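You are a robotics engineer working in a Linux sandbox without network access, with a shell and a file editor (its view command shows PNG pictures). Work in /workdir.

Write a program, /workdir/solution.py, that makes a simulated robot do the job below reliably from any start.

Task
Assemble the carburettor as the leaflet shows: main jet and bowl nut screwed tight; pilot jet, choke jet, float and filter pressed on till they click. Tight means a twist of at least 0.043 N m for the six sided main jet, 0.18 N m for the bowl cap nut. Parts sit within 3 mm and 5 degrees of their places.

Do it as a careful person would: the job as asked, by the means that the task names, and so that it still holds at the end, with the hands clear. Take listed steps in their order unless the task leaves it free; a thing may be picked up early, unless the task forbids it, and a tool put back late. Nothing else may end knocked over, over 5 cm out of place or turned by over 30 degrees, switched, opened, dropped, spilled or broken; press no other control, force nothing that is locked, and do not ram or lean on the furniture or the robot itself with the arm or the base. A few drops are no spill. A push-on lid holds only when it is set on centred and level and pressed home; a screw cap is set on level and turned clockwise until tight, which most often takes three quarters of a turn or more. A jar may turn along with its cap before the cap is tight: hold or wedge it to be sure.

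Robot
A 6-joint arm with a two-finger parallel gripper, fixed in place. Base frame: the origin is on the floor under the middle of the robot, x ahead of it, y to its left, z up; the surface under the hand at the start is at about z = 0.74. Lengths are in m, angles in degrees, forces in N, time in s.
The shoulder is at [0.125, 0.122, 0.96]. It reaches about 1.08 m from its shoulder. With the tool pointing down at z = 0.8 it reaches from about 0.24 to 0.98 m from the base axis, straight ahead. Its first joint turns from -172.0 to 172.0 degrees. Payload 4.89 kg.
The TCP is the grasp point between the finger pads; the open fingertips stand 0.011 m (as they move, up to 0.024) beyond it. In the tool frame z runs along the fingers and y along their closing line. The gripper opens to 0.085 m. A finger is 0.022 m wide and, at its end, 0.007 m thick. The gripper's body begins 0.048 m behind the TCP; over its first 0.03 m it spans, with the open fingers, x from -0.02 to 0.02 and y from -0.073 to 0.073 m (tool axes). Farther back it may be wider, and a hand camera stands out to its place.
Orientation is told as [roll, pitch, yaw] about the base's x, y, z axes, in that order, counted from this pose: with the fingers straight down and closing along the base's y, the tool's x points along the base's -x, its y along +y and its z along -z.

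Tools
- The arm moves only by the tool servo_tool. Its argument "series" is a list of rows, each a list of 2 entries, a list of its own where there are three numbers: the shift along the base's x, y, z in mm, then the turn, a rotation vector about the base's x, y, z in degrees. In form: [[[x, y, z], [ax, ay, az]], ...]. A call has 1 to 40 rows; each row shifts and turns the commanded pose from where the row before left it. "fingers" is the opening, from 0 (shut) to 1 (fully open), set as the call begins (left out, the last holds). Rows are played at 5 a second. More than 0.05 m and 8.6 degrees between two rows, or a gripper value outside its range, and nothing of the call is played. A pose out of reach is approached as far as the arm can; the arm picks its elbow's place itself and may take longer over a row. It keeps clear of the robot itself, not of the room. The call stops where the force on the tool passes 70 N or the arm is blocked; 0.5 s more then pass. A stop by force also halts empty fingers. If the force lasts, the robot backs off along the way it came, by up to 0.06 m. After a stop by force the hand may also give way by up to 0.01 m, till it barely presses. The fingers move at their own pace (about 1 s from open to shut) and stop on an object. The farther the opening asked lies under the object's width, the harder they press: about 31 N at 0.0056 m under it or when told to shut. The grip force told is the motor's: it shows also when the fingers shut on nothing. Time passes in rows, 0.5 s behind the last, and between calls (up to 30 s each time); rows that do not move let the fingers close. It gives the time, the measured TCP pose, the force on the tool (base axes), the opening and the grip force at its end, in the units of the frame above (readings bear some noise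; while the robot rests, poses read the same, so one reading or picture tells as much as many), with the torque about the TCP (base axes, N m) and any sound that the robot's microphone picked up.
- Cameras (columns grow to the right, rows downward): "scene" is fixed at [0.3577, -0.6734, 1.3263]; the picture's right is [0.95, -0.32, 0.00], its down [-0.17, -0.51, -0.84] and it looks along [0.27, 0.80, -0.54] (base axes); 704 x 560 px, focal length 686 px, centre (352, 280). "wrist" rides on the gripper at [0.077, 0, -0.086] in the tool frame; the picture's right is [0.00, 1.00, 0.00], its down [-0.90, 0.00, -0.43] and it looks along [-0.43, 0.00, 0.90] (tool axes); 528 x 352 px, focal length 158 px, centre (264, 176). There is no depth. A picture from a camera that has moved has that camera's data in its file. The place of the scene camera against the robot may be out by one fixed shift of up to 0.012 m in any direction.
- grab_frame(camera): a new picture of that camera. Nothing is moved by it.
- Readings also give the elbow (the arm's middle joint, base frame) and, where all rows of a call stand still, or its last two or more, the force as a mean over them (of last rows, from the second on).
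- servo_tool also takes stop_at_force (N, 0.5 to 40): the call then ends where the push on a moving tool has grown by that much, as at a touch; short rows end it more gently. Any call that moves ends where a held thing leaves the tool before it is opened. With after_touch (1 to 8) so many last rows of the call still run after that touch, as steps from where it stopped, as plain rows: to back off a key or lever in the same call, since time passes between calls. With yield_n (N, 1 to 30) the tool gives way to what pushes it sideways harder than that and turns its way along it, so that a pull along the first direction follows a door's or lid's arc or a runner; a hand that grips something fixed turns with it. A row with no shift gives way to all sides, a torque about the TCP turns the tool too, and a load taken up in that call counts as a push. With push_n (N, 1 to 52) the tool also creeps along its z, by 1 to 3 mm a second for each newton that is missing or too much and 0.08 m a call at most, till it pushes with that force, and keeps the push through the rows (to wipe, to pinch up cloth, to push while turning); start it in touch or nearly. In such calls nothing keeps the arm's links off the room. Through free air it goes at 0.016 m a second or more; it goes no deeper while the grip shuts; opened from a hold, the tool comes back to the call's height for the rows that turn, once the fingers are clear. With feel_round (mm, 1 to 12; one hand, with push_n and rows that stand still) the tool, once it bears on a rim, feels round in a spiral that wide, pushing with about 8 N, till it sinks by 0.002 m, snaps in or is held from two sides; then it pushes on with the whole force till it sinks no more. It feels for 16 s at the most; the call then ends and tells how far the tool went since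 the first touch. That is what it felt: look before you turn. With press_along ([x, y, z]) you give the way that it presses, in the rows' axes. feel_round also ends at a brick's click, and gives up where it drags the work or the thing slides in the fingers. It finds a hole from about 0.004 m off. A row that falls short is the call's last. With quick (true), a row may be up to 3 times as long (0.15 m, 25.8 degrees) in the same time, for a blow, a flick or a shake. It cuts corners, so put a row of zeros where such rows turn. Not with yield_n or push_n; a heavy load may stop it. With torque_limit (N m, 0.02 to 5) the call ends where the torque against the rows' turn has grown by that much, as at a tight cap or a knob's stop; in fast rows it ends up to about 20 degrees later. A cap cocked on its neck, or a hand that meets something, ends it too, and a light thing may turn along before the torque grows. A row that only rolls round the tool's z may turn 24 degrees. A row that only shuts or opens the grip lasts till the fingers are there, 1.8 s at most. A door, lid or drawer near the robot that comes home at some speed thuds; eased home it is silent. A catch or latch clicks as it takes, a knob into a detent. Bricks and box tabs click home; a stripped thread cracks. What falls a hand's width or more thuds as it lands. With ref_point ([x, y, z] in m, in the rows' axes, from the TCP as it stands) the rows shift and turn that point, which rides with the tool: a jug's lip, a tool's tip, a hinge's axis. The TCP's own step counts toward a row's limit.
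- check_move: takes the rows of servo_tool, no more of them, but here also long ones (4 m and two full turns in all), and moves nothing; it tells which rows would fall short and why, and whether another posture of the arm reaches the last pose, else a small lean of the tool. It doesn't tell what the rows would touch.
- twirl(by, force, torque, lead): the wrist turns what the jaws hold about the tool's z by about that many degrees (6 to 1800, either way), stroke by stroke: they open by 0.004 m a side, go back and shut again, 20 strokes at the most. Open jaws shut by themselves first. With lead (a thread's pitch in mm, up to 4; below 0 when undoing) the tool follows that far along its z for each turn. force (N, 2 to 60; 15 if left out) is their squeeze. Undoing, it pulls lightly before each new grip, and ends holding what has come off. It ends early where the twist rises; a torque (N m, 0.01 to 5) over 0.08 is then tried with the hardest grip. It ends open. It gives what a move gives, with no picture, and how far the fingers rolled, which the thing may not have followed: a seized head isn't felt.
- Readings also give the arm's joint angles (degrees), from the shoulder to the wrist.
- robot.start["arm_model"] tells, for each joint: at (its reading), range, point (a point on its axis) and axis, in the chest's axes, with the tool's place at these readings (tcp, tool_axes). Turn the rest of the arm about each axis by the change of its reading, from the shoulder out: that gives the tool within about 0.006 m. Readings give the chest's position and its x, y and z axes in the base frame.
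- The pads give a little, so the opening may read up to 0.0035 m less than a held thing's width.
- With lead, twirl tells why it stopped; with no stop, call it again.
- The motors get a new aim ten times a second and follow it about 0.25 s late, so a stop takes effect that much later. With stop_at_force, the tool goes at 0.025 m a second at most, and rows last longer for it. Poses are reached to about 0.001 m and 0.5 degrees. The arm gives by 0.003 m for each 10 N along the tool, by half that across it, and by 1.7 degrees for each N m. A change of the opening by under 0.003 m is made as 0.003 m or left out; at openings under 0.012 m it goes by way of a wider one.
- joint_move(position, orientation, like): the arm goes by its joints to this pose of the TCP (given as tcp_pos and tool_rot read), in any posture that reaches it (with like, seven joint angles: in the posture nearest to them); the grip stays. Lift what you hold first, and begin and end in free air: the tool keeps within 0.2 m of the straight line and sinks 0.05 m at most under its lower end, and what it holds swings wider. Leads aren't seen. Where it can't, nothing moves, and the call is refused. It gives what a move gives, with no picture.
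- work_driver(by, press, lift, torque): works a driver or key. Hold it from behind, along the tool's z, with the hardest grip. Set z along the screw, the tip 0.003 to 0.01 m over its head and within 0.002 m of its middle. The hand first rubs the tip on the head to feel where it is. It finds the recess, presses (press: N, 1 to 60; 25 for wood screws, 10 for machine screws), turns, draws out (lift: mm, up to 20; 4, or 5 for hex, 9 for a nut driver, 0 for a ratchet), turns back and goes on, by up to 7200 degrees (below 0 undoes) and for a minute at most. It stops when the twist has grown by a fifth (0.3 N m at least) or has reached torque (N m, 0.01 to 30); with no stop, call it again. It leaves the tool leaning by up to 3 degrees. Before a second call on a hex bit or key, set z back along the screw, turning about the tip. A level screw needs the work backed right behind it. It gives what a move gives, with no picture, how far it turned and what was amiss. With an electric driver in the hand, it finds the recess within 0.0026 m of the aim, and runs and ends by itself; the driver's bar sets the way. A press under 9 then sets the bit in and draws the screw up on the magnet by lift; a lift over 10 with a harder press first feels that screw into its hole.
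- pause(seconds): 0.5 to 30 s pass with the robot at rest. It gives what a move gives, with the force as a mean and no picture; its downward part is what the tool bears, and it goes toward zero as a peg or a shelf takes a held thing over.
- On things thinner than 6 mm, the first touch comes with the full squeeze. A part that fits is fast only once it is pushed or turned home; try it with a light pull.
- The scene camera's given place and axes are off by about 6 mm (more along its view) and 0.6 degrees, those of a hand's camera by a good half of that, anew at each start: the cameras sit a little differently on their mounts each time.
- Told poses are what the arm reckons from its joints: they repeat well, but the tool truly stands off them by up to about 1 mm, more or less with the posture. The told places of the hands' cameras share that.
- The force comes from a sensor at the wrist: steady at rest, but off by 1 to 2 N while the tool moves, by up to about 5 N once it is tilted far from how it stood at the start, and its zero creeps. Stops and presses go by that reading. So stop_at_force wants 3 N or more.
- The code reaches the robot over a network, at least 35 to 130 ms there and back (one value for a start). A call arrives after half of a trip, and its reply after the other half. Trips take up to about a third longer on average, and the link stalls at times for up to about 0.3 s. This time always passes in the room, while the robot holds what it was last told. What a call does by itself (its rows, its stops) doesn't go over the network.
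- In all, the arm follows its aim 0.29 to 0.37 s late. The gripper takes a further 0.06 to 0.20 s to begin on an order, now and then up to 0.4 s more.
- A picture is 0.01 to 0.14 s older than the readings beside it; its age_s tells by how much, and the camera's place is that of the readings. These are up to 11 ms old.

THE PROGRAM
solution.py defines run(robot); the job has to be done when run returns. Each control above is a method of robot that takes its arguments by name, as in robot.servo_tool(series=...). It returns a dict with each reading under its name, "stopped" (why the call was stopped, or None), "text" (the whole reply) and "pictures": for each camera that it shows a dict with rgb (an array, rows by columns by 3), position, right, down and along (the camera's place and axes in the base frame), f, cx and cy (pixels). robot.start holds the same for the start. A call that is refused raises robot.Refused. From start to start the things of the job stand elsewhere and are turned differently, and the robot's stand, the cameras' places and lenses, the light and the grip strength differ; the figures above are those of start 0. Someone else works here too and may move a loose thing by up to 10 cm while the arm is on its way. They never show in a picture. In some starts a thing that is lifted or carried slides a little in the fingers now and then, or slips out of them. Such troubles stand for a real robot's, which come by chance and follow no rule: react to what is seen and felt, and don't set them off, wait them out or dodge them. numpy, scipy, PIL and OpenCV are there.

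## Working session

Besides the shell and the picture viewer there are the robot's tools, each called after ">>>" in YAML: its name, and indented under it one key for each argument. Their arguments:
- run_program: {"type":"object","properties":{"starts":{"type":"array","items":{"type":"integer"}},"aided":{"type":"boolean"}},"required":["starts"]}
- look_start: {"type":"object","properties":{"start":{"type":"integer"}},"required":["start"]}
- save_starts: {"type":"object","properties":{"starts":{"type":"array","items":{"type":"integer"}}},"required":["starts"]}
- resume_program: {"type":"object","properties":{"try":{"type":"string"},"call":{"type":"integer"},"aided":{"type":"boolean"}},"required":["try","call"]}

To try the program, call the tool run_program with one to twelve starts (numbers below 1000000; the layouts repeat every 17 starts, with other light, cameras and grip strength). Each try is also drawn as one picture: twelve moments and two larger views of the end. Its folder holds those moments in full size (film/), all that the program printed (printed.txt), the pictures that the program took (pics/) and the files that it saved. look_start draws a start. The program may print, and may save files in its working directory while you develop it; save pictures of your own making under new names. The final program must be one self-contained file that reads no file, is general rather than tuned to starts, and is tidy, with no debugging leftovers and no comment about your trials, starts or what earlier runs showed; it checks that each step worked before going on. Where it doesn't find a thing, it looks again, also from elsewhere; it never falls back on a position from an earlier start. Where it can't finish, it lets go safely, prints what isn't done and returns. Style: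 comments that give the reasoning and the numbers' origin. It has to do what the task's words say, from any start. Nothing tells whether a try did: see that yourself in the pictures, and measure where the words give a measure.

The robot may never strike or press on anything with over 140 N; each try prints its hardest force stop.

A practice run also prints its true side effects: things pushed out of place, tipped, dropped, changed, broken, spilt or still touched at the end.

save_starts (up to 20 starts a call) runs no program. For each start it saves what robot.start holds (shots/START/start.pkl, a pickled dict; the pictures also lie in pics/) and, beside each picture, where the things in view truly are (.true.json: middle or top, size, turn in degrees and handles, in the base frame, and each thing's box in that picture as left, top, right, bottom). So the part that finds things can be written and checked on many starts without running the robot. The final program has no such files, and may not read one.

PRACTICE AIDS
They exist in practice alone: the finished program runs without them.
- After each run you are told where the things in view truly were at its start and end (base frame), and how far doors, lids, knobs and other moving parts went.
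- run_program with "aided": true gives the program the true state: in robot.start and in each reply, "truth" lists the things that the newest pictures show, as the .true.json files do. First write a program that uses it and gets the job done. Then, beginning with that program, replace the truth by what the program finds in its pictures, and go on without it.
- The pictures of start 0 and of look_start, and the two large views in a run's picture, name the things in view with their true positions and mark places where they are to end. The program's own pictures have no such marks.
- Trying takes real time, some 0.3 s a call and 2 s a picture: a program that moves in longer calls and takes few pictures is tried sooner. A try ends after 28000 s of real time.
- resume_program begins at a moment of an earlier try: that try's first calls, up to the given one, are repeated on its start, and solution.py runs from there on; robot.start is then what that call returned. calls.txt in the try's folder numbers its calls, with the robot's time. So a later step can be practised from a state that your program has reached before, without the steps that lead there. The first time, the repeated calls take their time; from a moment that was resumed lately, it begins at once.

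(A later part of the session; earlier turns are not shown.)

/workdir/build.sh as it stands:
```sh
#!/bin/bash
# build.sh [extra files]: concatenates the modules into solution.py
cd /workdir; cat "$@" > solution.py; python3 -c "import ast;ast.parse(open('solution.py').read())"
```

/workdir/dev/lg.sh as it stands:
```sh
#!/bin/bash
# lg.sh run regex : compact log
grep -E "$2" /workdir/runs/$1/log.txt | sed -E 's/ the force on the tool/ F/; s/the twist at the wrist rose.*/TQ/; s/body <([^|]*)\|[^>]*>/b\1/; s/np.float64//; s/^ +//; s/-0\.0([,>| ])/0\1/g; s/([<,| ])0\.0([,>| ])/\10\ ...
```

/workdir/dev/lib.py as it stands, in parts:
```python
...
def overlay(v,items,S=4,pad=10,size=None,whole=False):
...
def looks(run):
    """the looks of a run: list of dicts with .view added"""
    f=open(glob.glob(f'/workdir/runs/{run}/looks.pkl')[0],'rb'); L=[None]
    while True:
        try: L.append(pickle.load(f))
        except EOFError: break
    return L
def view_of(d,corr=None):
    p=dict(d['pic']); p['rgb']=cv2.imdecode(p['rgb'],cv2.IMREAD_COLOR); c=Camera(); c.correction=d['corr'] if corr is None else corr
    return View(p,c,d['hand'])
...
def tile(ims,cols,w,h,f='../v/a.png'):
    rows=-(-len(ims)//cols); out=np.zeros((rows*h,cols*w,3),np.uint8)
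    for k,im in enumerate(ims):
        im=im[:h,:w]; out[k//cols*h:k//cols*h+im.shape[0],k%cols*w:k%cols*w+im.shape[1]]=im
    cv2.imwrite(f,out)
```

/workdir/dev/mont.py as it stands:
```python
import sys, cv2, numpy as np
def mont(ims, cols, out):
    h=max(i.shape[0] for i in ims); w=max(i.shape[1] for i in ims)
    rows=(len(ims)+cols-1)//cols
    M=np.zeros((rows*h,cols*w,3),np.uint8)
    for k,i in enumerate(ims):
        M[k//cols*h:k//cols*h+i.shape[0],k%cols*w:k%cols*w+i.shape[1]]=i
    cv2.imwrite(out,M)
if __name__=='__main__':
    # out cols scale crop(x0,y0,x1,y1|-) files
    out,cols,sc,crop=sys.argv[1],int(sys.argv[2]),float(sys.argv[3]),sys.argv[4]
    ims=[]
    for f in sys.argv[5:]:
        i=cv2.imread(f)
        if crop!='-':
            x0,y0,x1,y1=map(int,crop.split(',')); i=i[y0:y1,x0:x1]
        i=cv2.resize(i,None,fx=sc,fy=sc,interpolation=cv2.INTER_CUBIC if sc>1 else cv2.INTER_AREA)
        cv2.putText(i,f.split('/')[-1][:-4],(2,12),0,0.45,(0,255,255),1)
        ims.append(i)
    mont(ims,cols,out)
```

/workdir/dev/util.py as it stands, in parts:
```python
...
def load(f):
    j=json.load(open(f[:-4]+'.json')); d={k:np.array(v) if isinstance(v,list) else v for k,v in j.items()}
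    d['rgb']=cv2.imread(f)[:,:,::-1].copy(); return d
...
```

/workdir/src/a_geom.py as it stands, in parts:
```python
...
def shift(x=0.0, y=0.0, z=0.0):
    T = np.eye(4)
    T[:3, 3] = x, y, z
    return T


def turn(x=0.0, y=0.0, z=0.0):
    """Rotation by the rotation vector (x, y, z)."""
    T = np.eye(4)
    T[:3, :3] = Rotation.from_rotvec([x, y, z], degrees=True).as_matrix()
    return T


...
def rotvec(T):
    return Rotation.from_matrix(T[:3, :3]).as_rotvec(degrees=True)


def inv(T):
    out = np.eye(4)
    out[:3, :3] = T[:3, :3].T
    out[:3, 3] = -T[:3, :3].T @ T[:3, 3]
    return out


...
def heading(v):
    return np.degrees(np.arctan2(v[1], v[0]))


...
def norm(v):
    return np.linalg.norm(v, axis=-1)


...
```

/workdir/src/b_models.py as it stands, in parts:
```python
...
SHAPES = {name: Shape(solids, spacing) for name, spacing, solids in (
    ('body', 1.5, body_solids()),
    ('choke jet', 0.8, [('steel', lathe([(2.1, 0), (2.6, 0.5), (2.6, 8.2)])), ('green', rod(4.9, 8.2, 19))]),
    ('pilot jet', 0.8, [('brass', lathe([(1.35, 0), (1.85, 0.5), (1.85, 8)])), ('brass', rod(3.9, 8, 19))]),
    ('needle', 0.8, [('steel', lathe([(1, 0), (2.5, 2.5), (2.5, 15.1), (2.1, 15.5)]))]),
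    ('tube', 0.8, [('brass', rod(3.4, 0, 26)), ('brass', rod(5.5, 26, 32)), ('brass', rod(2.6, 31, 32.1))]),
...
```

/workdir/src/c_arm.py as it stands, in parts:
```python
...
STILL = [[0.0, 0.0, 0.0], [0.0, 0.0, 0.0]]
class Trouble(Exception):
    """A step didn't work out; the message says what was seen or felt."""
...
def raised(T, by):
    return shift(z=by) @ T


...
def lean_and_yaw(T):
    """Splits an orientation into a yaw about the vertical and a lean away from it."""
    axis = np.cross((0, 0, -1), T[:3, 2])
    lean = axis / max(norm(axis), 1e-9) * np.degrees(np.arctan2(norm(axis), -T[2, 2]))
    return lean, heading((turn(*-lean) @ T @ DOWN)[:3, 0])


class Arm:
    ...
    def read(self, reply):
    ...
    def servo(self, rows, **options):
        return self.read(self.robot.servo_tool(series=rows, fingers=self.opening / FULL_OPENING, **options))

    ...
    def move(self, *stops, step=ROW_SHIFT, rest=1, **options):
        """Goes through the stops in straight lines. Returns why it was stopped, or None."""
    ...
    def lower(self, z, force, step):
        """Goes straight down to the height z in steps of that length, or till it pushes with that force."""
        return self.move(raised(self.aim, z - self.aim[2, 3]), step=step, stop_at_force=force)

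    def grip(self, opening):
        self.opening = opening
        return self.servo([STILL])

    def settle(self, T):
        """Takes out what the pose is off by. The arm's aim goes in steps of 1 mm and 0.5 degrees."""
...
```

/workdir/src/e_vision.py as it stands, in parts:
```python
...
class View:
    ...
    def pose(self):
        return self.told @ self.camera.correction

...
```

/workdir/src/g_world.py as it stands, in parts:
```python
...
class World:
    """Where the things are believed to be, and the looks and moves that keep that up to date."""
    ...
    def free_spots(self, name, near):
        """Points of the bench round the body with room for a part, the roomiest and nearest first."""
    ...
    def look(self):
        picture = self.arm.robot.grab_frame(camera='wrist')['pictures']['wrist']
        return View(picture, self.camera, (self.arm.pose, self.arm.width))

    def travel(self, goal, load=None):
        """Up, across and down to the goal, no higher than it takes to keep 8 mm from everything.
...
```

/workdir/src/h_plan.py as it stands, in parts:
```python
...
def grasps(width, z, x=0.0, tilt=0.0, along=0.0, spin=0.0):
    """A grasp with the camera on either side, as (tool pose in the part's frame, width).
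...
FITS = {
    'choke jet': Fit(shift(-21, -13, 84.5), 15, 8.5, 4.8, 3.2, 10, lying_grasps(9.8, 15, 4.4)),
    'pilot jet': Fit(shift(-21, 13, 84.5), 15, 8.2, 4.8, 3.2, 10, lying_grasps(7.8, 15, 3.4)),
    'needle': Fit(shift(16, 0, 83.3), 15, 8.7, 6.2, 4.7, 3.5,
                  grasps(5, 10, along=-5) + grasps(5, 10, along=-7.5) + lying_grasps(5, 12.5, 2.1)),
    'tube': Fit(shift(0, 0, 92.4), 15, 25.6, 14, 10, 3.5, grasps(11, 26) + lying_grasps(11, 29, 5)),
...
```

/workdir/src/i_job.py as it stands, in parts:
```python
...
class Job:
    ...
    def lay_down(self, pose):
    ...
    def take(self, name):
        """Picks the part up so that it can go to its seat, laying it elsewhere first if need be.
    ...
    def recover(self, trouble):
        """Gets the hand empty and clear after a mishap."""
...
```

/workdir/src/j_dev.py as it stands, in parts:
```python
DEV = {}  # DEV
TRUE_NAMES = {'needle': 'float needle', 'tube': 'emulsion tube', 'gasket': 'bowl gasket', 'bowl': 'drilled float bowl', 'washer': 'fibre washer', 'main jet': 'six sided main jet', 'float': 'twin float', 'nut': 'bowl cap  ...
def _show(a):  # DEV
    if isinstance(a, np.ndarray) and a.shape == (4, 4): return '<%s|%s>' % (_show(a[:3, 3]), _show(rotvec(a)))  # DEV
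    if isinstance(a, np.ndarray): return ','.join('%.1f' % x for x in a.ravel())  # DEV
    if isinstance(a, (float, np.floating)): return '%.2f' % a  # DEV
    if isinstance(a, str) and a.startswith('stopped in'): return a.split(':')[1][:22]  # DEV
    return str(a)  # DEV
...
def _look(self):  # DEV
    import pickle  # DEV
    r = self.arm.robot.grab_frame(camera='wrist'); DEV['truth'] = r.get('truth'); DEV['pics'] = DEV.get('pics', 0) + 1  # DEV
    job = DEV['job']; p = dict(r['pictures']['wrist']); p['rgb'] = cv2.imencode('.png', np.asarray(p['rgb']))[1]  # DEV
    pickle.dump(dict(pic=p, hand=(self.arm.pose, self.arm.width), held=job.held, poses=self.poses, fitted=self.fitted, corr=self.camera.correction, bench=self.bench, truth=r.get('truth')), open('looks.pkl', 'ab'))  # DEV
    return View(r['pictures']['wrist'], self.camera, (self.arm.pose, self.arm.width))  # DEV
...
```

>>> run_program:
  starts: [0,1,3,10]
  aided: true

```text
start 0: the program ran to its end; ended at 1197 s after 506 calls; force stops 0; side effects: none; picture: runs/032_start0/film.png
truly, at the start (base frame, m): float needle middle [0.62, -0.171, 0.748], turned 69.0 degrees; emulsion tube middle [0.758, -0.099, 0.756], turned -44.0 degrees; bowl gasket middle [0.638, -0.254, 0.755], turned -113.0 degrees; drilled float bowl middle [0.547, -0.055, 0.756], turned 2.0 degrees; fibre washer middle [0.637, 0.098, 0.758], turned -92.0 degrees; pilot jet middle [0.654, -0.159, 0.744], turned -40.0 degrees; choke jet middle [0.608, -0.018, 0.745], turned -142.0 degrees; six sided main jet middle [0.716, 0.134, 0.744], turned -11.0 degrees; twin float middle [0.74, 0.241, 0.749], turned 53.0 degrees; bowl cap nut middle [0.725, -0.173, 0.751], turned -139.0 degrees; fuel filter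 middle [0.623, -0.069, 0.751], turned -137.0 degrees; ribbed board middle [0.638, -0.254, 0.747], turned -113.0 degrees; jet block middle [0.614, 0.144, 0.748], turned -92.0 degrees; peg block middle [0.74, -0.31, 0.748], turned -90.0 degrees
truly, at the end (base frame, m): bowl gasket middle [0.7, -0.04, 0.821], turned -90.0 degrees; drilled float bowl middle [0.7, -0.04, 0.837], turned 90.0 degrees; bowl cap nut middle [0.7, -0.04, 0.866], turned -152.0 degrees; fuel filter middle [0.726, -0.09, 0.84], turned -93.0 degrees; carburettor leaflet middle [0.904, 0.051, 0.873], turned -91.0 degrees; ribbed board middle [0.638, -0.254, 0.747], turned -113.0 degrees; peg block middle [0.74, -0.31, 0.748], turned -90.0 degrees; jet block middle [0.614, 0.144, 0.748], turned -92.0 degrees
pilot jet: it slipped out of the fingers
pilot jet: it slipped out of the fingers
tube: it slipped out of the fingers
nut: it does not go into its place
The carburettor is assembled.

start 1: the program ran to its end; ended at 1012 s after 445 calls; force stops 0; side effects: none; picture: runs/032_start1/film.png
truly, at the start (base frame, m): emulsion tube middle [0.833, 0.175, 0.756], turned 50.0 degrees; bowl gasket middle [0.668, -0.132, 0.755], turned -79.0 degrees; drilled float bowl middle [0.767, -0.065, 0.756], turned -55.0 degrees; fibre washer middle [0.653, 0.259, 0.758], turned -73.0 degrees; pilot jet middle [0.824, 0.081, 0.744], turned 16.0 degrees; choke jet middle [0.637, 0.052, 0.745], turned 177.0 degrees; six sided main jet middle [0.831, 0.002, 0.744], turned 63.0 degrees; twin float middle [0.537, 0.122, 0.749], turned 82.0 degrees; bowl cap nut middle [0.564, -0.031, 0.751], turned 45.0 degrees; fuel filter middle [0.555, -0.2, 0.751], turned -131.0 degrees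; jet block middle [0.616, 0.295, 0.748], turned -73.0 degrees; ribbed board middle [0.668, -0.132, 0.747], turned -79.0 degrees; carburettor leaflet middle [0.968, 0.147, 0.873], turned -92.0 degrees
truly, at the end (base frame, m): bowl gasket middle [0.7, 0.06, 0.821], turned -90.0 degrees; drilled float bowl middle [0.7, 0.06, 0.837], turned -89.0 degrees; fibre washer middle [0.7, 0.06, 0.854], turned -89.0 degrees; bowl cap nut middle [0.7, 0.06, 0.866], turned 38.0 degrees; fuel filter middle [0.726, 0.01, 0.84], turned -105.0 degrees; ribbed board middle [0.668, -0.132, 0.747], turned -79.0 degrees; peg block middle [0.74, -0.21, 0.748], turned -90.0 degrees; carburettor leaflet middle [0.968, 0.147, 0.873], turned -92.0 degrees; jet block middle [0.616, 0.295, 0.748], turned -73.0 degrees; fifteen amp fuse middle [0.707, -0.34, 0.759], turned -90.0 degrees; ten amp fuse middle [0.653, -0.34, 0.759], turned -90.0 degrees; twenty amp fuse middle [0.707, -0.37, 0.759], turned -90.0 degrees; thirty amp fuse middle [0.653, -0.37, 0.759], turned -90.0 degrees; slotted block middle [0.68, -0.385, 0.748], turned -90.0 degrees; fifteen amp fuse middle [0.707, -0.4, 0.759], turned -90.0 degrees
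The carburettor is assembled.

start 3: the program ran to its end; ended at 760 s after 333 calls; force stops 0; side effects: none; picture: runs/032_start3/film.png
truly, at the start (base frame, m): float needle middle [0.606, -0.033, 0.748], turned -65.0 degrees; emulsion tube middle [0.789, -0.114, 0.756], turned -12.0 degrees; bowl gasket middle [0.55, -0.119, 0.755], turned -101.0 degrees; drilled float bowl middle [0.758, -0.212, 0.756], turned -109.0 degrees; fibre washer middle [0.66, 0.069, 0.758], turned -95.0 degrees; pilot jet middle [0.778, 0.138, 0.744], turned 49.0 degrees; choke jet middle [0.753, 0.062, 0.745], turned 164.0 degrees; six sided main jet middle [0.81, -0.067, 0.744], turned 180.0 degrees; twin float middle [0.533, 0.072, 0.749], turned 100.0 degrees; bowl cap nut middle [0.595, -0.33, 0.751], turned 46.0 degrees; fuel filter middle [0.639, -0.298, 0.751], turned 171.0 degrees; ribbed board middle [0.55, -0.119, 0.747], turned -101.0 degrees; peg block middle [0.687, -0.312, 0.748], turned -110.0 degrees; jet block middle [0.64, 0.116, 0.748], turned -95.0 degrees
truly, at the end (base frame, m): emulsion tube middle [0.7, -0.04, 0.849], turned -7.0 degrees; bowl gasket middle [0.7, -0.04, 0.821], turned -90.0 degrees; drilled float bowl middle [0.7, -0.04, 0.837], turned -89.0 degrees; fibre washer middle [0.662, 0.057, 0.755], turned 44.0 degrees; six sided main jet middle [0.7, -0.04, 0.867], turned -43.0 degrees; bowl cap nut middle [0.595, -0.33, 0.751], turned 46.0 degrees; fuel filter middle [0.639, -0.298, 0.751], turned 171.0 degrees; jet block middle [0.64, 0.116, 0.748], turned -95.0 degrees; ribbed board middle [0.55, -0.119, 0.747], turned -101.0 degrees; carburettor leaflet middle [0.947, -0.122, 0.873], turned -91.0 degrees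; peg block middle [0.687, -0.312, 0.748], turned -110.0 degrees
washer: it slipped out of the fingers
washer: the hand has no room to take it
washer: the hand has no room to take it
washer: the hand has no room to take it
washer: the hand has no room to take it
washer: the hand has no room to take it
washer: the hand has no room to take it
Not fitted: washer, nut, filter

start 10: the program ran to its end; ended at 981 s after 383 calls; force stops 0; side effects: none; picture: runs/032_start10/film.png
truly, at the start (base frame, m): float needle middle [0.574, -0.187, 0.748], turned -95.0 degrees; emulsion tube middle [0.592, -0.031, 0.756], turned 61.0 degrees; bowl gasket middle [0.59, -0.279, 0.755], turned -101.0 degrees; drilled float bowl middle [0.495, -0.051, 0.756], turned 28.0 degrees; fibre washer middle [0.702, 0.069, 0.758], turned -56.0 degrees; pilot jet middle [0.573, -0.071, 0.744], turned -107.0 degrees; choke jet middle [0.737, -0.084, 0.745], turned -61.0 degrees; six sided main jet middle [0.563, -0.156, 0.744], turned -28.0 degrees; twin float middle [0.525, 0.227, 0.749], turned -156.0 degrees; bowl cap nut middle [0.659, -0.293, 0.751], turned 81.0 degrees; fuel filter middle [0.457, -0.136, 0.751], turned -173.0 degrees; ribbed board middle [0.59, -0.279, 0.747], turned -101.0 degrees; peg block middle [0.69, -0.36, 0.748], turned -90.0 degrees
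truly, at the end (base frame, m): bowl gasket middle [0.65, -0.09, 0.821], turned -89.0 degrees; drilled float bowl middle [0.65, -0.09, 0.837], turned 91.0 degrees; fibre washer middle [0.65, -0.09, 0.854], turned -84.0 degrees; bowl cap nut middle [0.65, -0.09, 0.866], turned 89.0 degrees; fuel filter middle [0.676, -0.14, 0.84], turned -59.0 degrees; ribbed board middle [0.59, -0.279, 0.747], turned -101.0 degrees; peg block middle [0.69, -0.36, 0.748], turned -90.0 degrees; carburettor leaflet middle [0.92, 0.0, 0.873], turned -92.0 degrees; jet block middle [0.656, 0.092, 0.748], turned -56.0 degrees
The carburettor is assembled.
```

```bash
cd /workdir; dev/lg.sh 032_start3 'washer' 170; echo; dev/lg.sh 032_start0 'nut|washer|TROUBLE' 170
```

```text
46 p15 survey {'body': [700.0, -40.0], 'leaflet': [949.0, -125.0], 'other leaflet': [937.0, -722.0], 'fuse block': [680.0, -485.0], 'jet block': [639.0, 116.0], 'bowl': [
642 p65   see washer [0.79, 0.28]
642 p65 plan washer <660.8,69.0,757.3|0,0,-0.3> ((2.5), 0)
649 p66 last look washer 0.82 TRUE -0.8,0,-0.3 tilt 0
659 p66 grip washer 24.10 16.50
662 p67 TROUBLE washer it slipped out of the fingers
682 p71   see washer [0.69, 0.54]
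682 p71 plan washer <661.9,55.6,757.3|0,0,-0.1> None
682 p71 TROUBLE washer the hand has no room to take it
698 p73   see washer [0.62, 0.53]
698 p73 plan washer <661.3,55.7,757.3|0,0,0.7> None
698 p73 TROUBLE washer the hand has no room to take it
711 p75   see washer [0.62, 0.57]
711 p75 plan washer <661.1,56.3,757.3|0,0.0,0.4> None
711 p75 TROUBLE washer the hand has no room to take it
724 p77   see washer [0.63, 0.57]
724 p77 plan washer <661.1,56.1,757.3|0,0,0> None
724 p77 TROUBLE washer the hand has no room to take it
738 p79   see washer [0.64, 0.59]
738 p79 plan washer <661.0,56.0,757.3|0,0,-0.3> None
738 p79 TROUBLE washer the hand has no room to take it
751 p81   see washer [0.64, 0.58]
751 p81 plan washer <660.8,56.1,757.3|0,0,-0.5> None
751 p81 TROUBLE washer the hand has no room to take it

46 p15 survey {'body': [700.0, -40.0], 'leaflet': [906.0, 54.0], 'other leaflet': [942.0, -721.0], 'fuse block': [681.0, -484.0], 'jet block': [614.0, 144.0], 'bowl': [54
217 p28 TROUBLE pilot jet it slipped out of the fingers
265 p34 TROUBLE pilot jet it slipped out of the fingers
404 p49 TROUBLE tube it slipped out of the fingers
778 p82   see washer [0.59, 0.29]
778 p82 plan washer <637.4,97.5,757.8|0,0,-0.6> ((2.3), 0)
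784 p83 last look washer 0.61 TRUE -0.4,0.5,-0.8 tilt 0
791 p83 grip washer 24.20 17.50
798 p85 hover washer b0.2,-0.1,0 hand <0.1,0,-0.8|0,0.5,0> 0.57 0.60 TRUE -0.3,0.6,-0.4 tilt 0
804 p85 offer washer 0.00 0 <-0.3,0.5,2.6|-0.1,0.2,0.1> 0.6,-0.9,-0.5 None
811 p87 inspect washer 0.85 <-0.2,0.9,-0.6|1.0,0.7,0> 1.29 TRUE -0.3,0.9,-0.4 tilt 0
811 p87 done washer
820 p89   see nut [0.75, 0.75, 0.68, 0.66]
826 p91 plan nut <725.5,-172.6,740.9|0,0,10.4> ((4.5), 0)
830 p92 last look nut 0.73 TRUE -0.5,-0.4,-1.4 tilt 0
837 p92 grip nut 21.80 30.20
843 p94 hover nut b0,-0.4,0 hand <1.1,0,2.0|0,0.3,0> 0.48 0.65 TRUE -0.1,0.3,-3.9 tilt 0
852 p94 offer nut 0.00 0 <-0.4,0,7.1|-1.3,-0.2,0.2> 0.1,-0.5,0.1  F
860 p94 offer nut -1.00 0 <-0.5,-0.4,7.4|-0.1,0.9,-0.2> 0.6,-0.5,0  F
869 p94 offer nut 1.00 0 <-0.7,0.2,7.5|-0.2,1.0,0.3> 0.1,-0.3,0.6  F
878 p94 offer nut 0.00 -1 <-0.6,0.3,8.4|1.2,0.8,-0.3> 1.0,1.7,-0.3  F
884 p94 offer nut 0.00 1 <-0.5,0,8.7|-0.1,-0.1,0.1> 0.1,-1.0,-0.1  F
891 p94 offer nut -2.00 0 <-0.2,-0.9,9.2|0.4,-1.0,0.2> 0.8,-1.1,0.3  F
898 p94 offer nut -1.00 -1 <-0.5,-1.0,9.3|-0.1,0,0.1> 0.5,-0.5,0  F
906 p94 offer nut -1.00 1 <-0.5,-0.9,9.8|-0.6,0.5,0.1> -0.1,-1.4,0  F
916 p94 offer nut 1.00 -1 <0.7,1.4,11.3|1.5,-0.3,-0.2> 0.5,-0.4,-0.5  F
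924 p94 offer nut 1.00 1 <-0.2,0.2,10.0|-0.4,-1.1,0.3> -2.6,-2.1,0.6  F
931 p94 offer nut 2.00 0 <-0.8,1.1,10.0|-0.2,0.9,-0.2> 0.5,-0.5,-0.3  F
932 p94 TROUBLE nut it does not go into its place
940 p94 laid nut 6.40
952 p96   see nut [0.79, 0.75, 0.75, 0.68]
952 p96 plan nut <578.5,0.6,740.9|0,0,-0.3> ((4.5), 0)
956 p97 last look nut 0.78 TRUE -0.5,-0.6,-1.4 tilt 0
964 p97 grip nut 21.80 31.10
969 p99 hover nut b0.0,0,0.0 hand <-0.7,0,0.9|0,0.2,0> 0.61 0.61 TRUE -0.2,-0.1,-1.2 tilt 0
979 p99 offer nut 0.00 0 <0,0,3.8|-0.4,0.4,0> 0.6,-1.2,-0.4  F
1009 p99 twirl nut 0.4,-0.3,2.6 480.00 None
1048 p99 twirl nut 0.4,-0.2,1.4 480.00 None
1073 p99 twirl nut 0.1,-0.4,1.3 112.00 TQ
1086 p99 twirl nut 0,-0.4,1.3 0.00 TQ
1095 p99 feel nut -0.25  F
1096 p99 done nut
```

View /workdir/runs/032_start3/film.png

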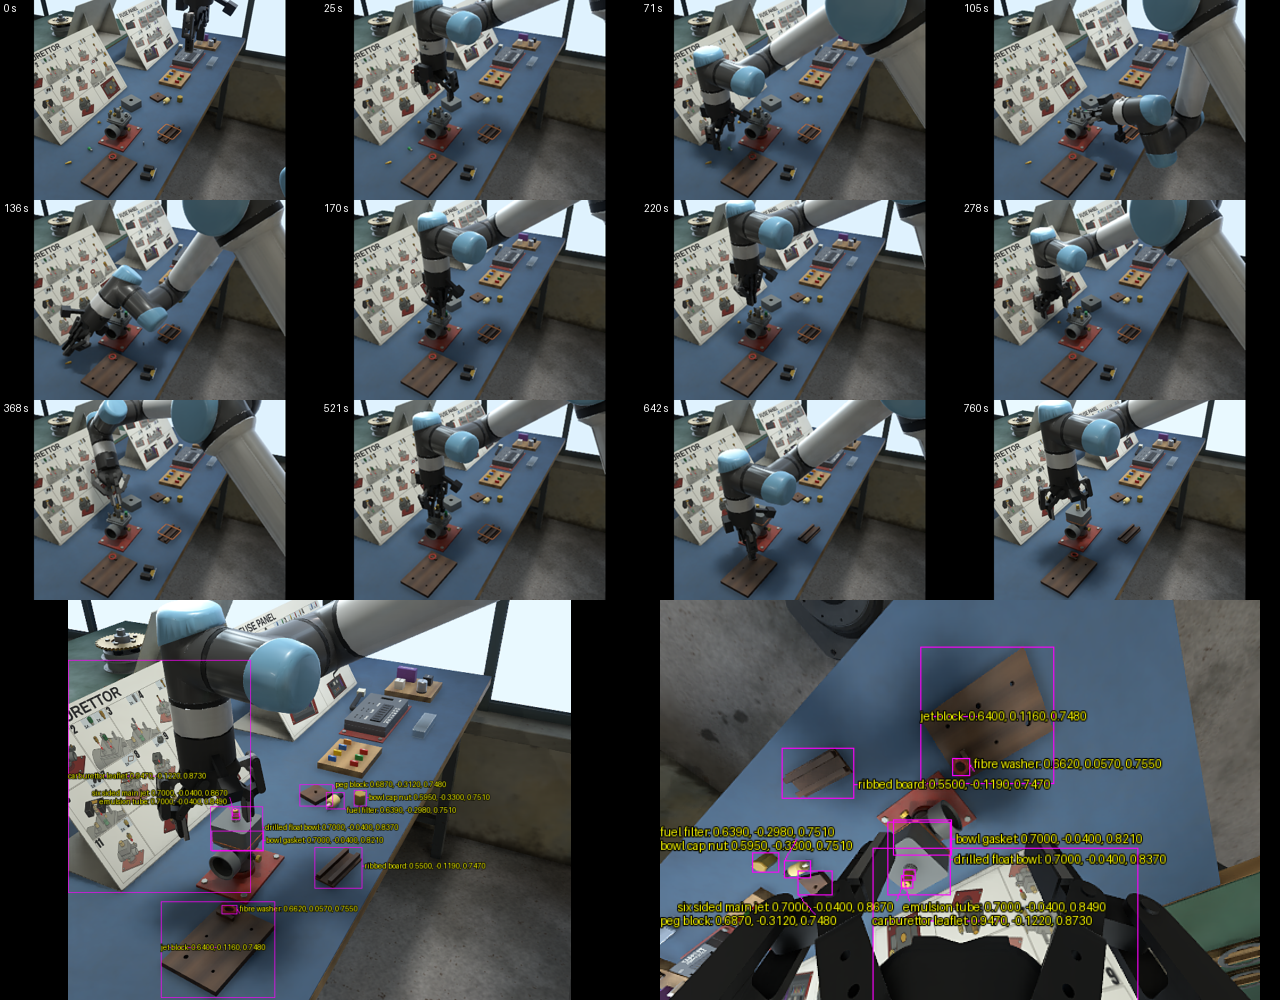

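```bash
cd /workdir && cat dev/lib.py; ls dev; cat dev/x0.py | head -60; for r in runs/029* runs/030* runs/031* runs/032*; do echo "== $r"; grep -B2 'slipped' $r/log.txt | cut -c1-90; done
```

```text
import glob,json,pickle,sys,time
for f in sorted(glob.glob('/workdir/src/[a-i]_*.py')): exec(compile(open(f).read(),f,'exec'))
np.set_printoptions(linewidth=200,precision=2,suppress=True)
sys.path.insert(0,'/workdir/dev')
from mont import mont
def pic(f):
    j=json.load(open(f[:-4]+'.json')); j['rgb']=cv2.imread(f)[:,:,::-1].copy(); return j
class FakeRobot:
    def __init__(s,i): s.start=pickle.load(open(f'/workdir/shots/{i}/start.pkl','rb'))
def truth(i):
    th={}
    for c in ('scene','wrist'):
        th.update({t['name']:t for t in json.load(open(f'/workdir/shots/{i}/pics/000_{c}.true.json'))['things']})
    return th
def overlay(v,items,S=4,pad=10,size=None,whole=False):
    U=[]
    for sh,T in items:
        idx=sh.seen_edges(apply(inv(T),v.eye)); q=apply(inv(v.pose)@T,sh.points[idx]); U.append(v.pixels(q[q[:,2]>20]))
    uv=np.vstack(U)
    if len(uv)==0: return np.zeros((10,10,3),np.uint8)
    lo=np.clip(uv.min(0)-pad,0,None).astype(int); hi=np.minimum(uv.max(0)+pad,v.size).astype(int)
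    if whole: lo=np.zeros(2,int); hi=v.size
    if (hi-lo).min()<2: return np.zeros((10,10,3),np.uint8)
    if size: S=size/max(hi-lo)
    im=cv2.resize(v.rgb[lo[1]:hi[1],lo[0]:hi[0],::-1],None,fx=S,fy=S,interpolation=cv2.INTER_CUBIC)
    for p in (uv-lo+0.5)*S-0.5:
        if np.abs(p).max()<1e4: cv2.circle(im,tuple(int(x) for x in np.round(p)),0,(0,255,0),-1)
    return im
PAL={'red':(0,0,255),'orange':(0,140,255),'wood':(30,70,110),'brass':(0,255,255),'green':(0,255,0),'grey':(150,150,150),'black':(120,0,120),'bench':(120,60,0)}
def classes(v):
    M=np.dstack([v.colours[k] for k in PAL]); im=np.array(list(PAL.values()),np.uint8)[M.argmax(2)]; im[M.max(2)<110]=0
    im[v.open==0]//=3
    return im
NAMES={'float needle':'needle','emulsion tube':'tube','bowl gasket':'gasket','drilled float bowl':'bowl','fibre washer':'washer','six sided main jet':'main jet','twin float':'float','bowl cap nut':'nut','fuel filter':'filter','carburettor leaflet':'leaflet','slotted block':'fuse block'}
def survey(i):
    d=pickle.load(open(glob.glob(f'/workdir/runs/02[678]_start{i}/survey.pkl')[0],'rb'))
    cam,sc=Camera(),Camera(); V={}
    for tag,p,h in d['log']: V.setdefault(tag,[]).append(View(p,sc if tag=='scene' else cam,h))
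    th=truth(i)
    for tr in d.get('truth',[]):
        for t in (tr['things'] if isinstance(tr,dict) else tr or []): th[t['name']]=t
    return V,d['B'],{NAMES.get(k,k):t for k,t in th.items()}
def calibrated(i):
    V,B,th=survey(i); B,c=pickle.load(open('/workdir/dev/cal.pkl','rb'))[i]; V['cal'][0].camera.correction=c
    return V,B,th
def tpose(th,n):
    t=th[n]; c=np.array(t['centre'])*1000
    return shift(c[0],c[1],t['foot_top_z'][0]*1000)@turn(z=t['yaw'])
def log(*a): pass
def looks(run):
    """the looks of a run: list of dicts with .view added"""
    f=open(glob.glob(f'/workdir/runs/{run}/looks.pkl')[0],'rb'); L=[None]
    while True:
        try: L.append(pickle.load(f))
        except EOFError: break
    return L
def view_of(d,corr=None):
    p=dict(d['pic']); p['rgb']=cv2.imdecode(p['rgb'],cv2.IMREAD_COLOR); c=Camera(); c.correction=d['corr'] if corr is None else corr
    return View(p,c,d['hand'])
def oth(d,*w): return [(SHAPES[n],T) for n,T in d['poses'].items() if n not in w]
def tile(ims,cols,w,h,f='../v/a.png'):
    rows=-(-len(ims)//cols); out=np.zeros((rows*h,cols*w,3),np.uint8)
    for k,im in enumerate(ims):
        im=im[:h,:w]; out[k//cols*h:k//cols*h+im.shape[0],k%cols*w:k%cols*w+im.shape[1]]=im
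    cv2.imwrite(f,out)
base0.py
body.pkl
body2.pkl
c1.py
cal.pkl
fitlib.py
lg.sh
lib.py
m1.py
m2.py
m3.py
m4.py
m5.py
mont.py
parts.pkl
stock0.pkl
stock1.pkl
stock10.pkl
stock11.pkl
stock12.pkl
stock13.pkl
stock14.pkl
stock15.pkl
stock16.pkl
stock2.pkl
stock3.pkl
stock4.pkl
stock5.pkl
stock6.pkl
stock7.pkl
stock8.pkl
stock9.pkl
t1.py
t10.py
t11.py
t12.py
t13.py
t14.py
t15.py
t16.py
t17.py
t18.py
t19.py
t2.py
t20.py
t21.py
t3.py
t4.py
t5.py
t6.py
t7.py
t8.py
t9.py
util.py
x0.py
x1.py
x2.py

# ---- experiment helpers (start 0 poses)
BODY=shift(700.0,-39.5,740.1)@turn(z=.14)
def lying(x,y,r,yaw): return shift(x,y,740+r)@turn(z=yaw)@turn(y=-90)
def stand(x,y,yaw=0,z=740): return shift(x,y,z)@turn(z=yaw)
P={'choke jet':lying(600.56,-24.55,4.9,-139),'pilot jet':lying(661.6,-164.3,3.9,-39),'main jet':lying(722.26,133.46,4.46,-11.6),'filter':lying(604.56,-87.0,11,-137),
 'tube':stand(758.24,-98.56),'needle':stand(620.13,-171.08),'nut':stand(725.58,-173.03,-139.1),'washer':stand(637.31,97.82,0,757.1),'gasket':stand(638.44,-254.37,-113.2,754),'bowl':stand(546.92,-54.91,2.07),'float':stand(739.83,241.96,52.9)}
def up(T,d): return shift(z=d)@T
def at(T,z):
    T=T.copy(); T[2,3]=z; return T
def say(a,tag,ref=None,G=None):
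    r=a.reply; s='%-8s t%.0f w%.1f g%.0f F%s T%s'%(tag,r['time'],a.width,r['grasp_force'],np.round(a.force,1),np.round(r['ft_torque'],3))
    if ref is not None:
        D=inv(ref)@a.pose@(inv(G) if G is not None else np.eye(4)); s+=' d%s r%s'%(D[:3,3].round(1),rotvec(D).round(1))
    known={'time','tcp_pos','tool_rot','contact_force','ft_torque','gripper_width','grasp_force','joint angles','elbow','chest position','chest axes','text','pictures','truth','arm_model',"joints allow a turn about the tool's z of"}
    s+=' '+str({k:(v[:45] if isinstance(v,str) else v) for k,v in r.items() if k not in known and v is not None and k!='mean force' and not k.startswith('stopped in')}).replace('{}','')
    print(s)
def hop(a,T,z=900):
    a.move(at(a.aim,max(z,a.aim[2,3])),at(T,max(z,T[2,3])),T,rest=2)
def snap(a,cam='wrist'): return a.robot.grab_frame(camera=cam)
def corner_grasp(s,depth,w,cam):
    """tool pose in the part frame (x = up when lying); pad corner at z=s, `depth` below the axis"""
    z=np.array([-1,0,-1])/2**.5; x=cam*np.array([1,0,-1])/2**.5
    G=np.eye(4); G[:3,:3]=np.column_stack([x,np.cross(z,x),z])
    G[:3,3]=np.array([-depth,0,s])-z*fingertip(w)+11*cam*x
    return G
def top_grasp(ztip,w,yaw=0,x=0): return turn(z=yaw)@shift(x,0,ztip+fingertip(w))@DOWN
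def world0(a):
    w=World(a); w.table=740.; w.poses=dict(P); w.poses.update({'body':BODY,'jet block':stand(614,144,-92),'ribbed board':stand(638,-254,-113),'peg block':stand(740,-310,-90),'fuse block':stand(650,-470,-90),'leaflet':stand(807,53,-1)})
    return w
def settle(a,T,n=2):
    for i in range(n):
        a.aim=a.pose
        e=T[:3,3]-a.pose[:3,3]
        if np.abs(e).max()<0.55 and norm(rotvec(T@inv(a.pose)))<0.5: break
        a.move(T,rest=2)
def mkarm(robot):
    if 'arm_model' not in robot.start:
        import pickle
        s=pickle.load(open('/workdir/shots/0/start.pkl','rb')); robot.start['arm_model']=s['arm_model']
    a=Arm(robot); a.opening=a.width if robot.start['grasp_force']<5 else 0
    return a
def pick(a,w,n,G,wd,extra=8,z=900,sq=0):
    T=P[n]@G; a.opening=min(wd+extra,85); hop(a,up(T,8),z); settle(a,up(T,8))
    a.move(T,stop_at_force=4); a.grip(sq); say(a,n[:6]+'G',P[n],G)
    G2=inv(P[n])@a.pose; G2[:3,3]-=G2[:3,1]*(G2[:3,1]@(G2[:3,3]-G[:3,3])); G2[:3,:3]=G[:3,:3]
    a.move(up(T,40)); w.poses.pop(n)
    return G2
def best(w,cands,wd,without=()):
    room=w.obstacles(without); sc=[room(T,wd,table=False) for T in cands]; k=int(np.argmax(sc)); print('best',k,round(sc[k],1)); return k
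def press(a,w,n,S,top,F):
    c=[S@top_grasp(top-1,0,y,0) for y in range(0,360,15)]
    k=best(w,c,0,[n]); T=up(c[k],1)
    a.opening=0; hop(a,up(T,6),900); settle(a,up(T,6))
    a.move(up(T,-5),stop_at_force=4); say(a,'touch',T)
    for f in F:
        a.servo([STILL]*8,push_n=f); say(a,'push%d'%f,T)
    a.aim=a.pose; a.move(up(T,30))
def feel(a,S,G,F=12,r=3):
    a.servo([STILL]*3,push_n=F,feel_round=r,press_along=[0,0,-1]); a.aim=a.pose; say(a,'feel',S,G)
== runs/029_start0
== runs/029_start2
== runs/029_start4
== runs/029_start9
== runs/030_start0
 218 p30 gripped TRUE -0.0,-0.9,-0.0 tilt 90
 219 p31 lifted TRUE 0.3,-0.7,-0.0 tilt 90
 223 p31 TROUBLE pilot jet it slipped out of the fingers
== runs/030_start1
1096 p77 gripped TRUE -0.3,0.6,0.2 tilt 1
1097 p78 lifted TRUE -0.3,0.7,0.3 tilt 1
1100 p78 TROUBLE needle it slipped out of the fingers
== runs/030_start10
== runs/030_start13
== runs/030_start3
== runs/030_start5
== runs/031_start0
== runs/031_start13
== runs/031_start5
== runs/032_start0
 211 p27 grip pilot jet 8.20 30.60
 213 p28 lifted TRUE 0.1,0.2,-0.6 tilt 90
 217 p28 TROUBLE pilot jet it slipped out of the fingers
--
 257 p33 grip pilot jet 8.20 30.40
 258 p34 lifted TRUE -0.3,0.1,-0.3 tilt 90
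 265 p34 TROUBLE pilot jet it slipped out of the fingers
--
 401 p49 at part <-0.2,0.5,-0.2|-0.2,-0.2,-0.1> None
 402 p49 grip tube 10.10 31.30
 404 p49 TROUBLE tube it slipped out of the fingers
== runs/032_start1
== runs/032_start10
== runs/032_start3
 659 p66 grip washer 24.10 16.50
 660 p67 lifted TRUE -0.8,0.3,-0.5 tilt 0
 662 p67 TROUBLE washer it slipped out of the fingers
```

```bash
cd /workdir && grep -n -B6 -A1 'left the tool' runs/032_start0/calls.txt runs/032_start3/calls.txt | cut -c1-220 | head -50; sed -n 1,5p runs/032_start3/calls.txt | cut -c1-200; grep -h lifted runs/029*/log.txt runs/03[012]*/log.txt | awk '{split($(NF-2),a,","); if (a[1]^2+a[2]^2+a[3]^2>4) print}' | cut -c1-100
```

```text
1 5.9 s servo_tool
2 5.9 s grab_frame
3 10.4 s servo_tool
4 10.4 s grab_frame
5 13.0 s servo_tool
 836 p66 lifted 
 965 p72 lifted 
 659 p57 lifted TRUE -1.4,-0.0,-1.6 tilt 0
```

```bash
cd /workdir && cat >> src/j_dev.py <<'EOF'
_run = run  # DEV
def run(robot):  # DEV
    if robot.start['time'] < 1: return _run(robot)  # DEV
    import pickle  # DEV
    name = open('/workdir/dev/resume.txt').read().split()[0]  # DEV
    robot.start['arm_model'] = pickle.load(open('/workdir/shots/%d/start.pkl' % (int(name.split('start')[1]) % 17), 'rb'))['arm_model']  # DEV
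    f, L = open('/workdir/runs/%s/looks.pkl' % name, 'rb'), []  # DEV
    try:  # DEV
        while True: L.append(pickle.load(f))  # DEV
    except EOFError: pass  # DEV
    if 'time' not in L[0]:  # DEV
        for d, t in zip(L, [float(l.split()[1]) for l in open('/workdir/runs/%s/calls.txt' % name) if 'grab_frame' in l]): d['time'] = t  # DEV
    d = ([d for d in L if d['time'] <= robot.start['time'] + 0.5] or L[:1])[-1]  # DEV
    def survey(w):  # DEV
        w.poses, w.fitted, w.camera.correction, w.bench, w.table = d['poses'], d['fitted'], d['corr'], d['bench'], d['bench'][0]  # DEV
        w.arm.opening = w.arm.width  # DEV
        if 'experiment' in globals(): experiment(DEV['job'])  # DEV
    World.survey = survey  # DEV
    _install = Job.install  # DEV
    Job.install = lambda job, n: None if n in job.world.fitted else _install(job, n)  # DEV
    _run(robot)  # DEV
def say(job, *a):  # DEV
    r = job.arm.reply; print(' '.join(map(_show, a)), 'w%.1f g%.0f F%s' % (job.arm.width, r['grasp_force'], _show(job.arm.force)), _show(r['stopped'] or ''), r.get('heard') or '')  # DEV
def true_of(job, name):  # DEV
    job.world.look(); tr = DEV.get('truth') or []  # DEV
    return next((t for t in (tr['things'] if isinstance(tr, dict) else tr) if t['name'] == TRUE_NAMES.get(name, name)), None)  # DEV
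EOF
sed -i "s/pickle.dump(dict(pic=p, hand/pickle.dump(dict(time=self.arm.reply['time'], pic=p, hand/" src/j_dev.py
cat > dev/t22.py <<'EOF'
exec(open('lib.py').read())
L=looks('032_start3'); d=L[-1]
print([t for t in (d['truth']['things'] if isinstance(d['truth'],dict) else d['truth']) if 'washer' in t['name']])
ims=[overlay(view_of(L[k]),[(SHAPES['washer'],d['poses'].get('washer',L[-3]['poses'].get('washer')))],size=380,pad=14) for k in (-1,-2,-3)]
tile(ims,3,380,380)
EOF
cd dev && python3 t22.py; grep -n grab ../runs/032_start3/calls.txt | sed -n '64,72p'; sed -n 283,300p ../runs/032_start3/calls.txt
```

```text
[{'name': 'fibre washer', 'centre': [0.662, 0.057, 0.755], 'size': [0.024, 0.024, 0.002], 'yaw': 44.0, 'tilt': 19, 'foot_top_z': [0.748, 0.761]}]
282:282 635.8 s grab_frame
284:284 642.0 s grab_frame
287:287 649.2 s grab_frame
295:295 660.2 s grab_frame
300:300 670.5 s grab_frame
302:302 674.6 s grab_frame
304:304 678.8 s grab_frame
306:306 682.2 s grab_frame
309:309 691.8 s grab_frame
283 642.0 s servo_tool
284 642.0 s grab_frame
285 646.8 s servo_tool
286 649.1 s servo_tool
287 649.2 s grab_frame
288 650.6 s servo_tool
289 652.9 s servo_tool
290 654.1 s servo_tool
291 655.4 s servo_tool
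292 657.1 s servo_tool
293 658.6 s servo_tool
294 660.1 s servo_tool
295 660.2 s grab_frame
296 662.5 s servo_tool
297 664.2 s servo_tool
298 667.7 s servo_tool
299 670.4 s servo_tool
300 670.5 s grab_frameTraceback (most recent call last):
  File "/workdir/dev/t22.py", line 4, in <module>
    ims=[overlay(view_of(L[k]),[(SHAPES['washer'],d['poses'].get('washer',L[-3]['poses'].get('washer')))],size=380,pad=14) for k in (-1,-2,-3)]
         ~~~~~~~^^^^^^^^^^^^^^^^^^^^^^^^^^^^^^^^^^^^^^^^^^^^^^^^^^^^^^^^^^^^^^^^^^^^^^^^^^^^^^^^^^^^^^^^^^^^^^^^^^^^^^^^^^
  File "<string>", line 18, in overlay
  File "/workdir/src/a_geom.py", line 38, in inv
    out[:3, :3] = T[:3, :3].T
                  ~^^^^^^^^
TypeError: 'NoneType' object is not subscriptable
```

```bash
cd /workdir && cat > dev/x3.py <<'EOF'
def experiment(job):
    arm, w = job.arm, job.world
    G, width = FITS['washer'].grasps[0]
    for _ in range(3):
        try:
            job.take('washer'); break
        except Trouble as t:
            print(t); job.recover(t)
    G = job.held[1]
    spot = w.free_spots('washer', arm.pose[:3,3])[0]
    P = shift(*spot) @ turn(z=heading((arm.pose @ inv(G))[:3,0]))
    job.lay_down(raised(P, 3))
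    for push, ask in ((0, 21), (-0.5, 21), (1.5, 21), (4, 21), (0, 0)):
        t = true_of(job, 'washer'); print(t['centre'], t['tilt'])
        c = np.array(t['centre'])*1000
        P = shift(c[0], c[1], 740) @ turn(z=heading(P[:3,0]))
        T = P @ grasps(30, 0)[0][0]
        if arm.pose[:3,0] @ T[:3,0] < 0: T = T @ turn(z=180)
        arm.opening = 30
        arm.move(raised(T, 25)); arm.settle(raised(T, 6))
        arm.lower(T[2,3]-4, 4, 1.2); say(job, 'touch', inv(T) @ arm.pose)
        arm.move(raised(arm.aim, -push), rest=3); say(job, 'push', push, inv(T) @ arm.pose)
        arm.grip(ask); arm.servo([STILL]*3); say(job, 'shut', inv(T) @ arm.pose)
        try:
            arm.move(raised(arm.aim, 15), step=5); say(job, 'lift')
            t = true_of(job, 'washer'); print('  ', t and (t['centre'], t['tilt']))
            arm.move(raised(T, 1), step=5)
        except Trouble as e: print(e)
        arm.grip(34); arm.move(raised(arm.aim, 30))
    raise Trouble('end')
EOF
echo 032_start3 > dev/resume.txt; ./build.sh src/[a-j]_*.py dev/x3.py
```

```text
(no output)
```

>>> resume_program:
  try: "032_start3"
  call: 284
  aided: true

```text
start 3: the program ran to its end; ended at 770 s after 92 calls; force stops 0; side effects: none; picture: runs/033_start3/film.png
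truly, at the start (base frame, m): float needle middle [0.606, -0.033, 0.748], turned -65.0 degrees; emulsion tube middle [0.789, -0.114, 0.756], turned -12.0 degrees; bowl gasket middle [0.55, -0.119, 0.755], turned -101.0 degrees; drilled float bowl middle [0.758, -0.212, 0.756], turned -109.0 degrees; fibre washer middle [0.66, 0.069, 0.758], turned -95.0 degrees; pilot jet middle [0.778, 0.138, 0.744], turned 49.0 degrees; choke jet middle [0.753, 0.062, 0.745], turned 164.0 degrees; six sided main jet middle [0.81, -0.067, 0.744], turned 180.0 degrees; twin float middle [0.533, 0.072, 0.749], turned 100.0 degrees; bowl cap nut middle [0.595, -0.33, 0.751], turned 46.0 degrees; fuel filter middle [0.639, -0.298, 0.751], turned 171.0 degrees; ribbed board middle [0.55, -0.119, 0.747], turned -101.0 degrees; peg block middle [0.687, -0.312, 0.748], turned -110.0 degrees; jet block middle [0.64, 0.116, 0.748], turned -95.0 degrees
truly, at the end (base frame, m): emulsion tube middle [0.7, -0.04, 0.849], turned -7.0 degrees; bowl gasket middle [0.7, -0.04, 0.821], turned -90.0 degrees; drilled float bowl middle [0.7, -0.04, 0.837], turned -89.0 degrees; fibre washer middle [0.759, 0.102, 0.741], turned -115.0 degrees; six sided main jet middle [0.7, -0.04, 0.867], turned -43.0 degrees; bowl cap nut middle [0.595, -0.33, 0.751], turned 46.0 degrees; fuel filter middle [0.639, -0.298, 0.751], turned 171.0 degrees; jet block middle [0.64, 0.116, 0.748], turned -95.0 degrees; carburettor leaflet middle [0.947, -0.122, 0.873], turned -91.0 degrees; ribbed board middle [0.55, -0.119, 0.747], turned -101.0 degrees; peg block middle [0.687, -0.312, 0.748], turned -110.0 degrees
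[0.76, 0.1, 0.741] 0
touch <0.1,-0.1,-0.4|-0.0,0.1,0.0> w27.5 g0 F-0.6,-0.2,1.8  the force on the tool 
push 0 <0.1,-0.1,-0.4|-0.0,0.1,0.1> w27.5 g0 F-1.2,-0.9,1.7  
shut <-0.0,-0.7,-1.6|0.2,0.0,0.1> w21.1 g1 F-1.5,-1.8,4.9  
lift w20.7 g0 F-0.8,0.1,0.5  
   ([0.76, 0.1, 0.741], 0)
[0.76, 0.1, 0.741] 0
touch <-0.0,-0.2,-0.2|0.0,0.0,0.1> w29.9 g0 F-0.8,0.1,1.3  the force on the tool 
push -0.50 <-0.0,-0.1,-0.2|0.1,0.0,0.1> w29.9 g0 F-0.3,0.1,0.6  
shut <-0.3,0.0,-1.9|0.0,-0.1,0.1> w21.1 g1 F-0.7,0.3,4.5  
lift w20.7 g0 F-0.6,-0.5,0.0  
   ([0.76, 0.1, 0.741], 0)
[0.76, 0.101, 0.741] 0
touch <-0.2,0.3,-0.1|0.0,0.0,0.1> w29.9 g0 F-0.4,-0.2,1.6  the force on the tool 
push 1.50 <-0.2,0.4,-0.1|0.0,0.0,0.1> w29.9 g0 F-1.1,-0.1,3.8  
shut <-0.4,0.5,-1.7|0.0,-0.1,0.1> w20.4 g2 F-2.2,0.0,8.4  
lift w20.1 g0 F-0.9,-0.3,-0.1  
   ([0.76, 0.102, 0.741], 0)
[0.76, 0.102, 0.741] 0
touch <0.1,-0.1,-0.2|0.1,0.0,0.1> w29.9 g0 F-0.6,-0.7,0.9  the force on the tool 
push 4 <0.1,-0.1,-0.1|0.1,0.0,0.1> w29.9 g1 F-3.2,-0.8,9.2  
shut <-0.3,-0.3,-0.6|0.1,-0.2,0.1> w21.1 g4 F-2.2,0.1,10.9  
it slipped out of the fingers
[0.759, 0.102, 0.741] 0
touch <0.3,-0.2,-0.1|0.0,0.0,0.1> w30.3 g0 F-0.8,-0.3,1.4  the force on the tool 
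push 0 <0.3,-0.2,-0.1|0.1,0.0,0.1> w30.3 g0 F-0.8,-0.1,1.2  
shut <0.1,-0.3,-2.2|0.1,-0.1,0.1> w0.0 g35 F-1.9,-0.6,6.0  
it slipped out of the fingers
end
Not fitted: washer, nut, filter
```

```bash
cd /workdir && cat > dev/x3.py <<'EOF'
def experiment(job):
    arm, w = job.arm, job.world
    for tilt, asks in ((0, (24.5, 24, 23.6, 23.2, 22.8, 22.4)), (20, (24, 23.3, 22.6, 21)), (45, (24, 23.3, 22.6, 21))):
        t = true_of(job, 'washer'); print(t['centre'], t['tilt'])
        c = np.array(t['centre'])*1000
        P = shift(c[0], c[1], 740) @ turn(z=lean_and_yaw(arm.pose)[1])
        room = w.room('washer')
        T = max((P @ G for G, _ in grasps(30, 0, tilt=tilt, along=-11*(tilt>0)) + grasps(30, 0, tilt=tilt, along=-11*(tilt>0), spin=180)), key=lambda T: room(T, 30, table=False) - 0.01*norm(rotvec(T@inv(arm.pose))))
        arm.opening = 30
        w.travel(raised(T, 40)); arm.settle(raised(T, 6))
        arm.lower(T[2,3]-4, 4, 1.2); say(job, 'touch', inv(T) @ arm.pose)
        for ask in asks:
            arm.grip(30); arm.grip(ask); arm.servo([STILL]*2); say(job, 'shut', ask, (arm.pose-T)[2,3])
            if arm.reply['grasp_force'] > 2: break
        try:
            arm.move(raised(arm.aim, 15), step=5); say(job, 'lift')
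            t = true_of(job, 'washer'); print('  ', t and (t['centre'], t['tilt']))
            arm.move(raised(T, 1), step=5)
        except Trouble as e: print(e)
        arm.grip(34); arm.move(raised(arm.aim, 30))
    raise Trouble('end')
EOF
tail -3 runs/033_start3/calls.txt; echo 033_start3 > dev/resume.txt; ./build.sh src/[a-j]_*.py dev/x3.py; grep -n grab runs/033_start3/calls.txt | tail -12
```

```text
374 766.7 s servo_tool
375 767.8 s servo_tool
376 769.6 s servo_tool
302:302 664.7 s grab_frame
304:304 671.2 s grab_frame
307:307 678.5 s grab_frame
313:313 687.2 s grab_frame
319:319 697.5 s grab_frame
327:327 708.5 s grab_frame
331:331 712.5 s grab_frame
339:339 722.7 s grab_frame
343:343 726.7 s grab_frame
351:351 737.2 s grab_frame
355:355 741.0 s grab_frame
366:366 754.6 s grab_frame
```

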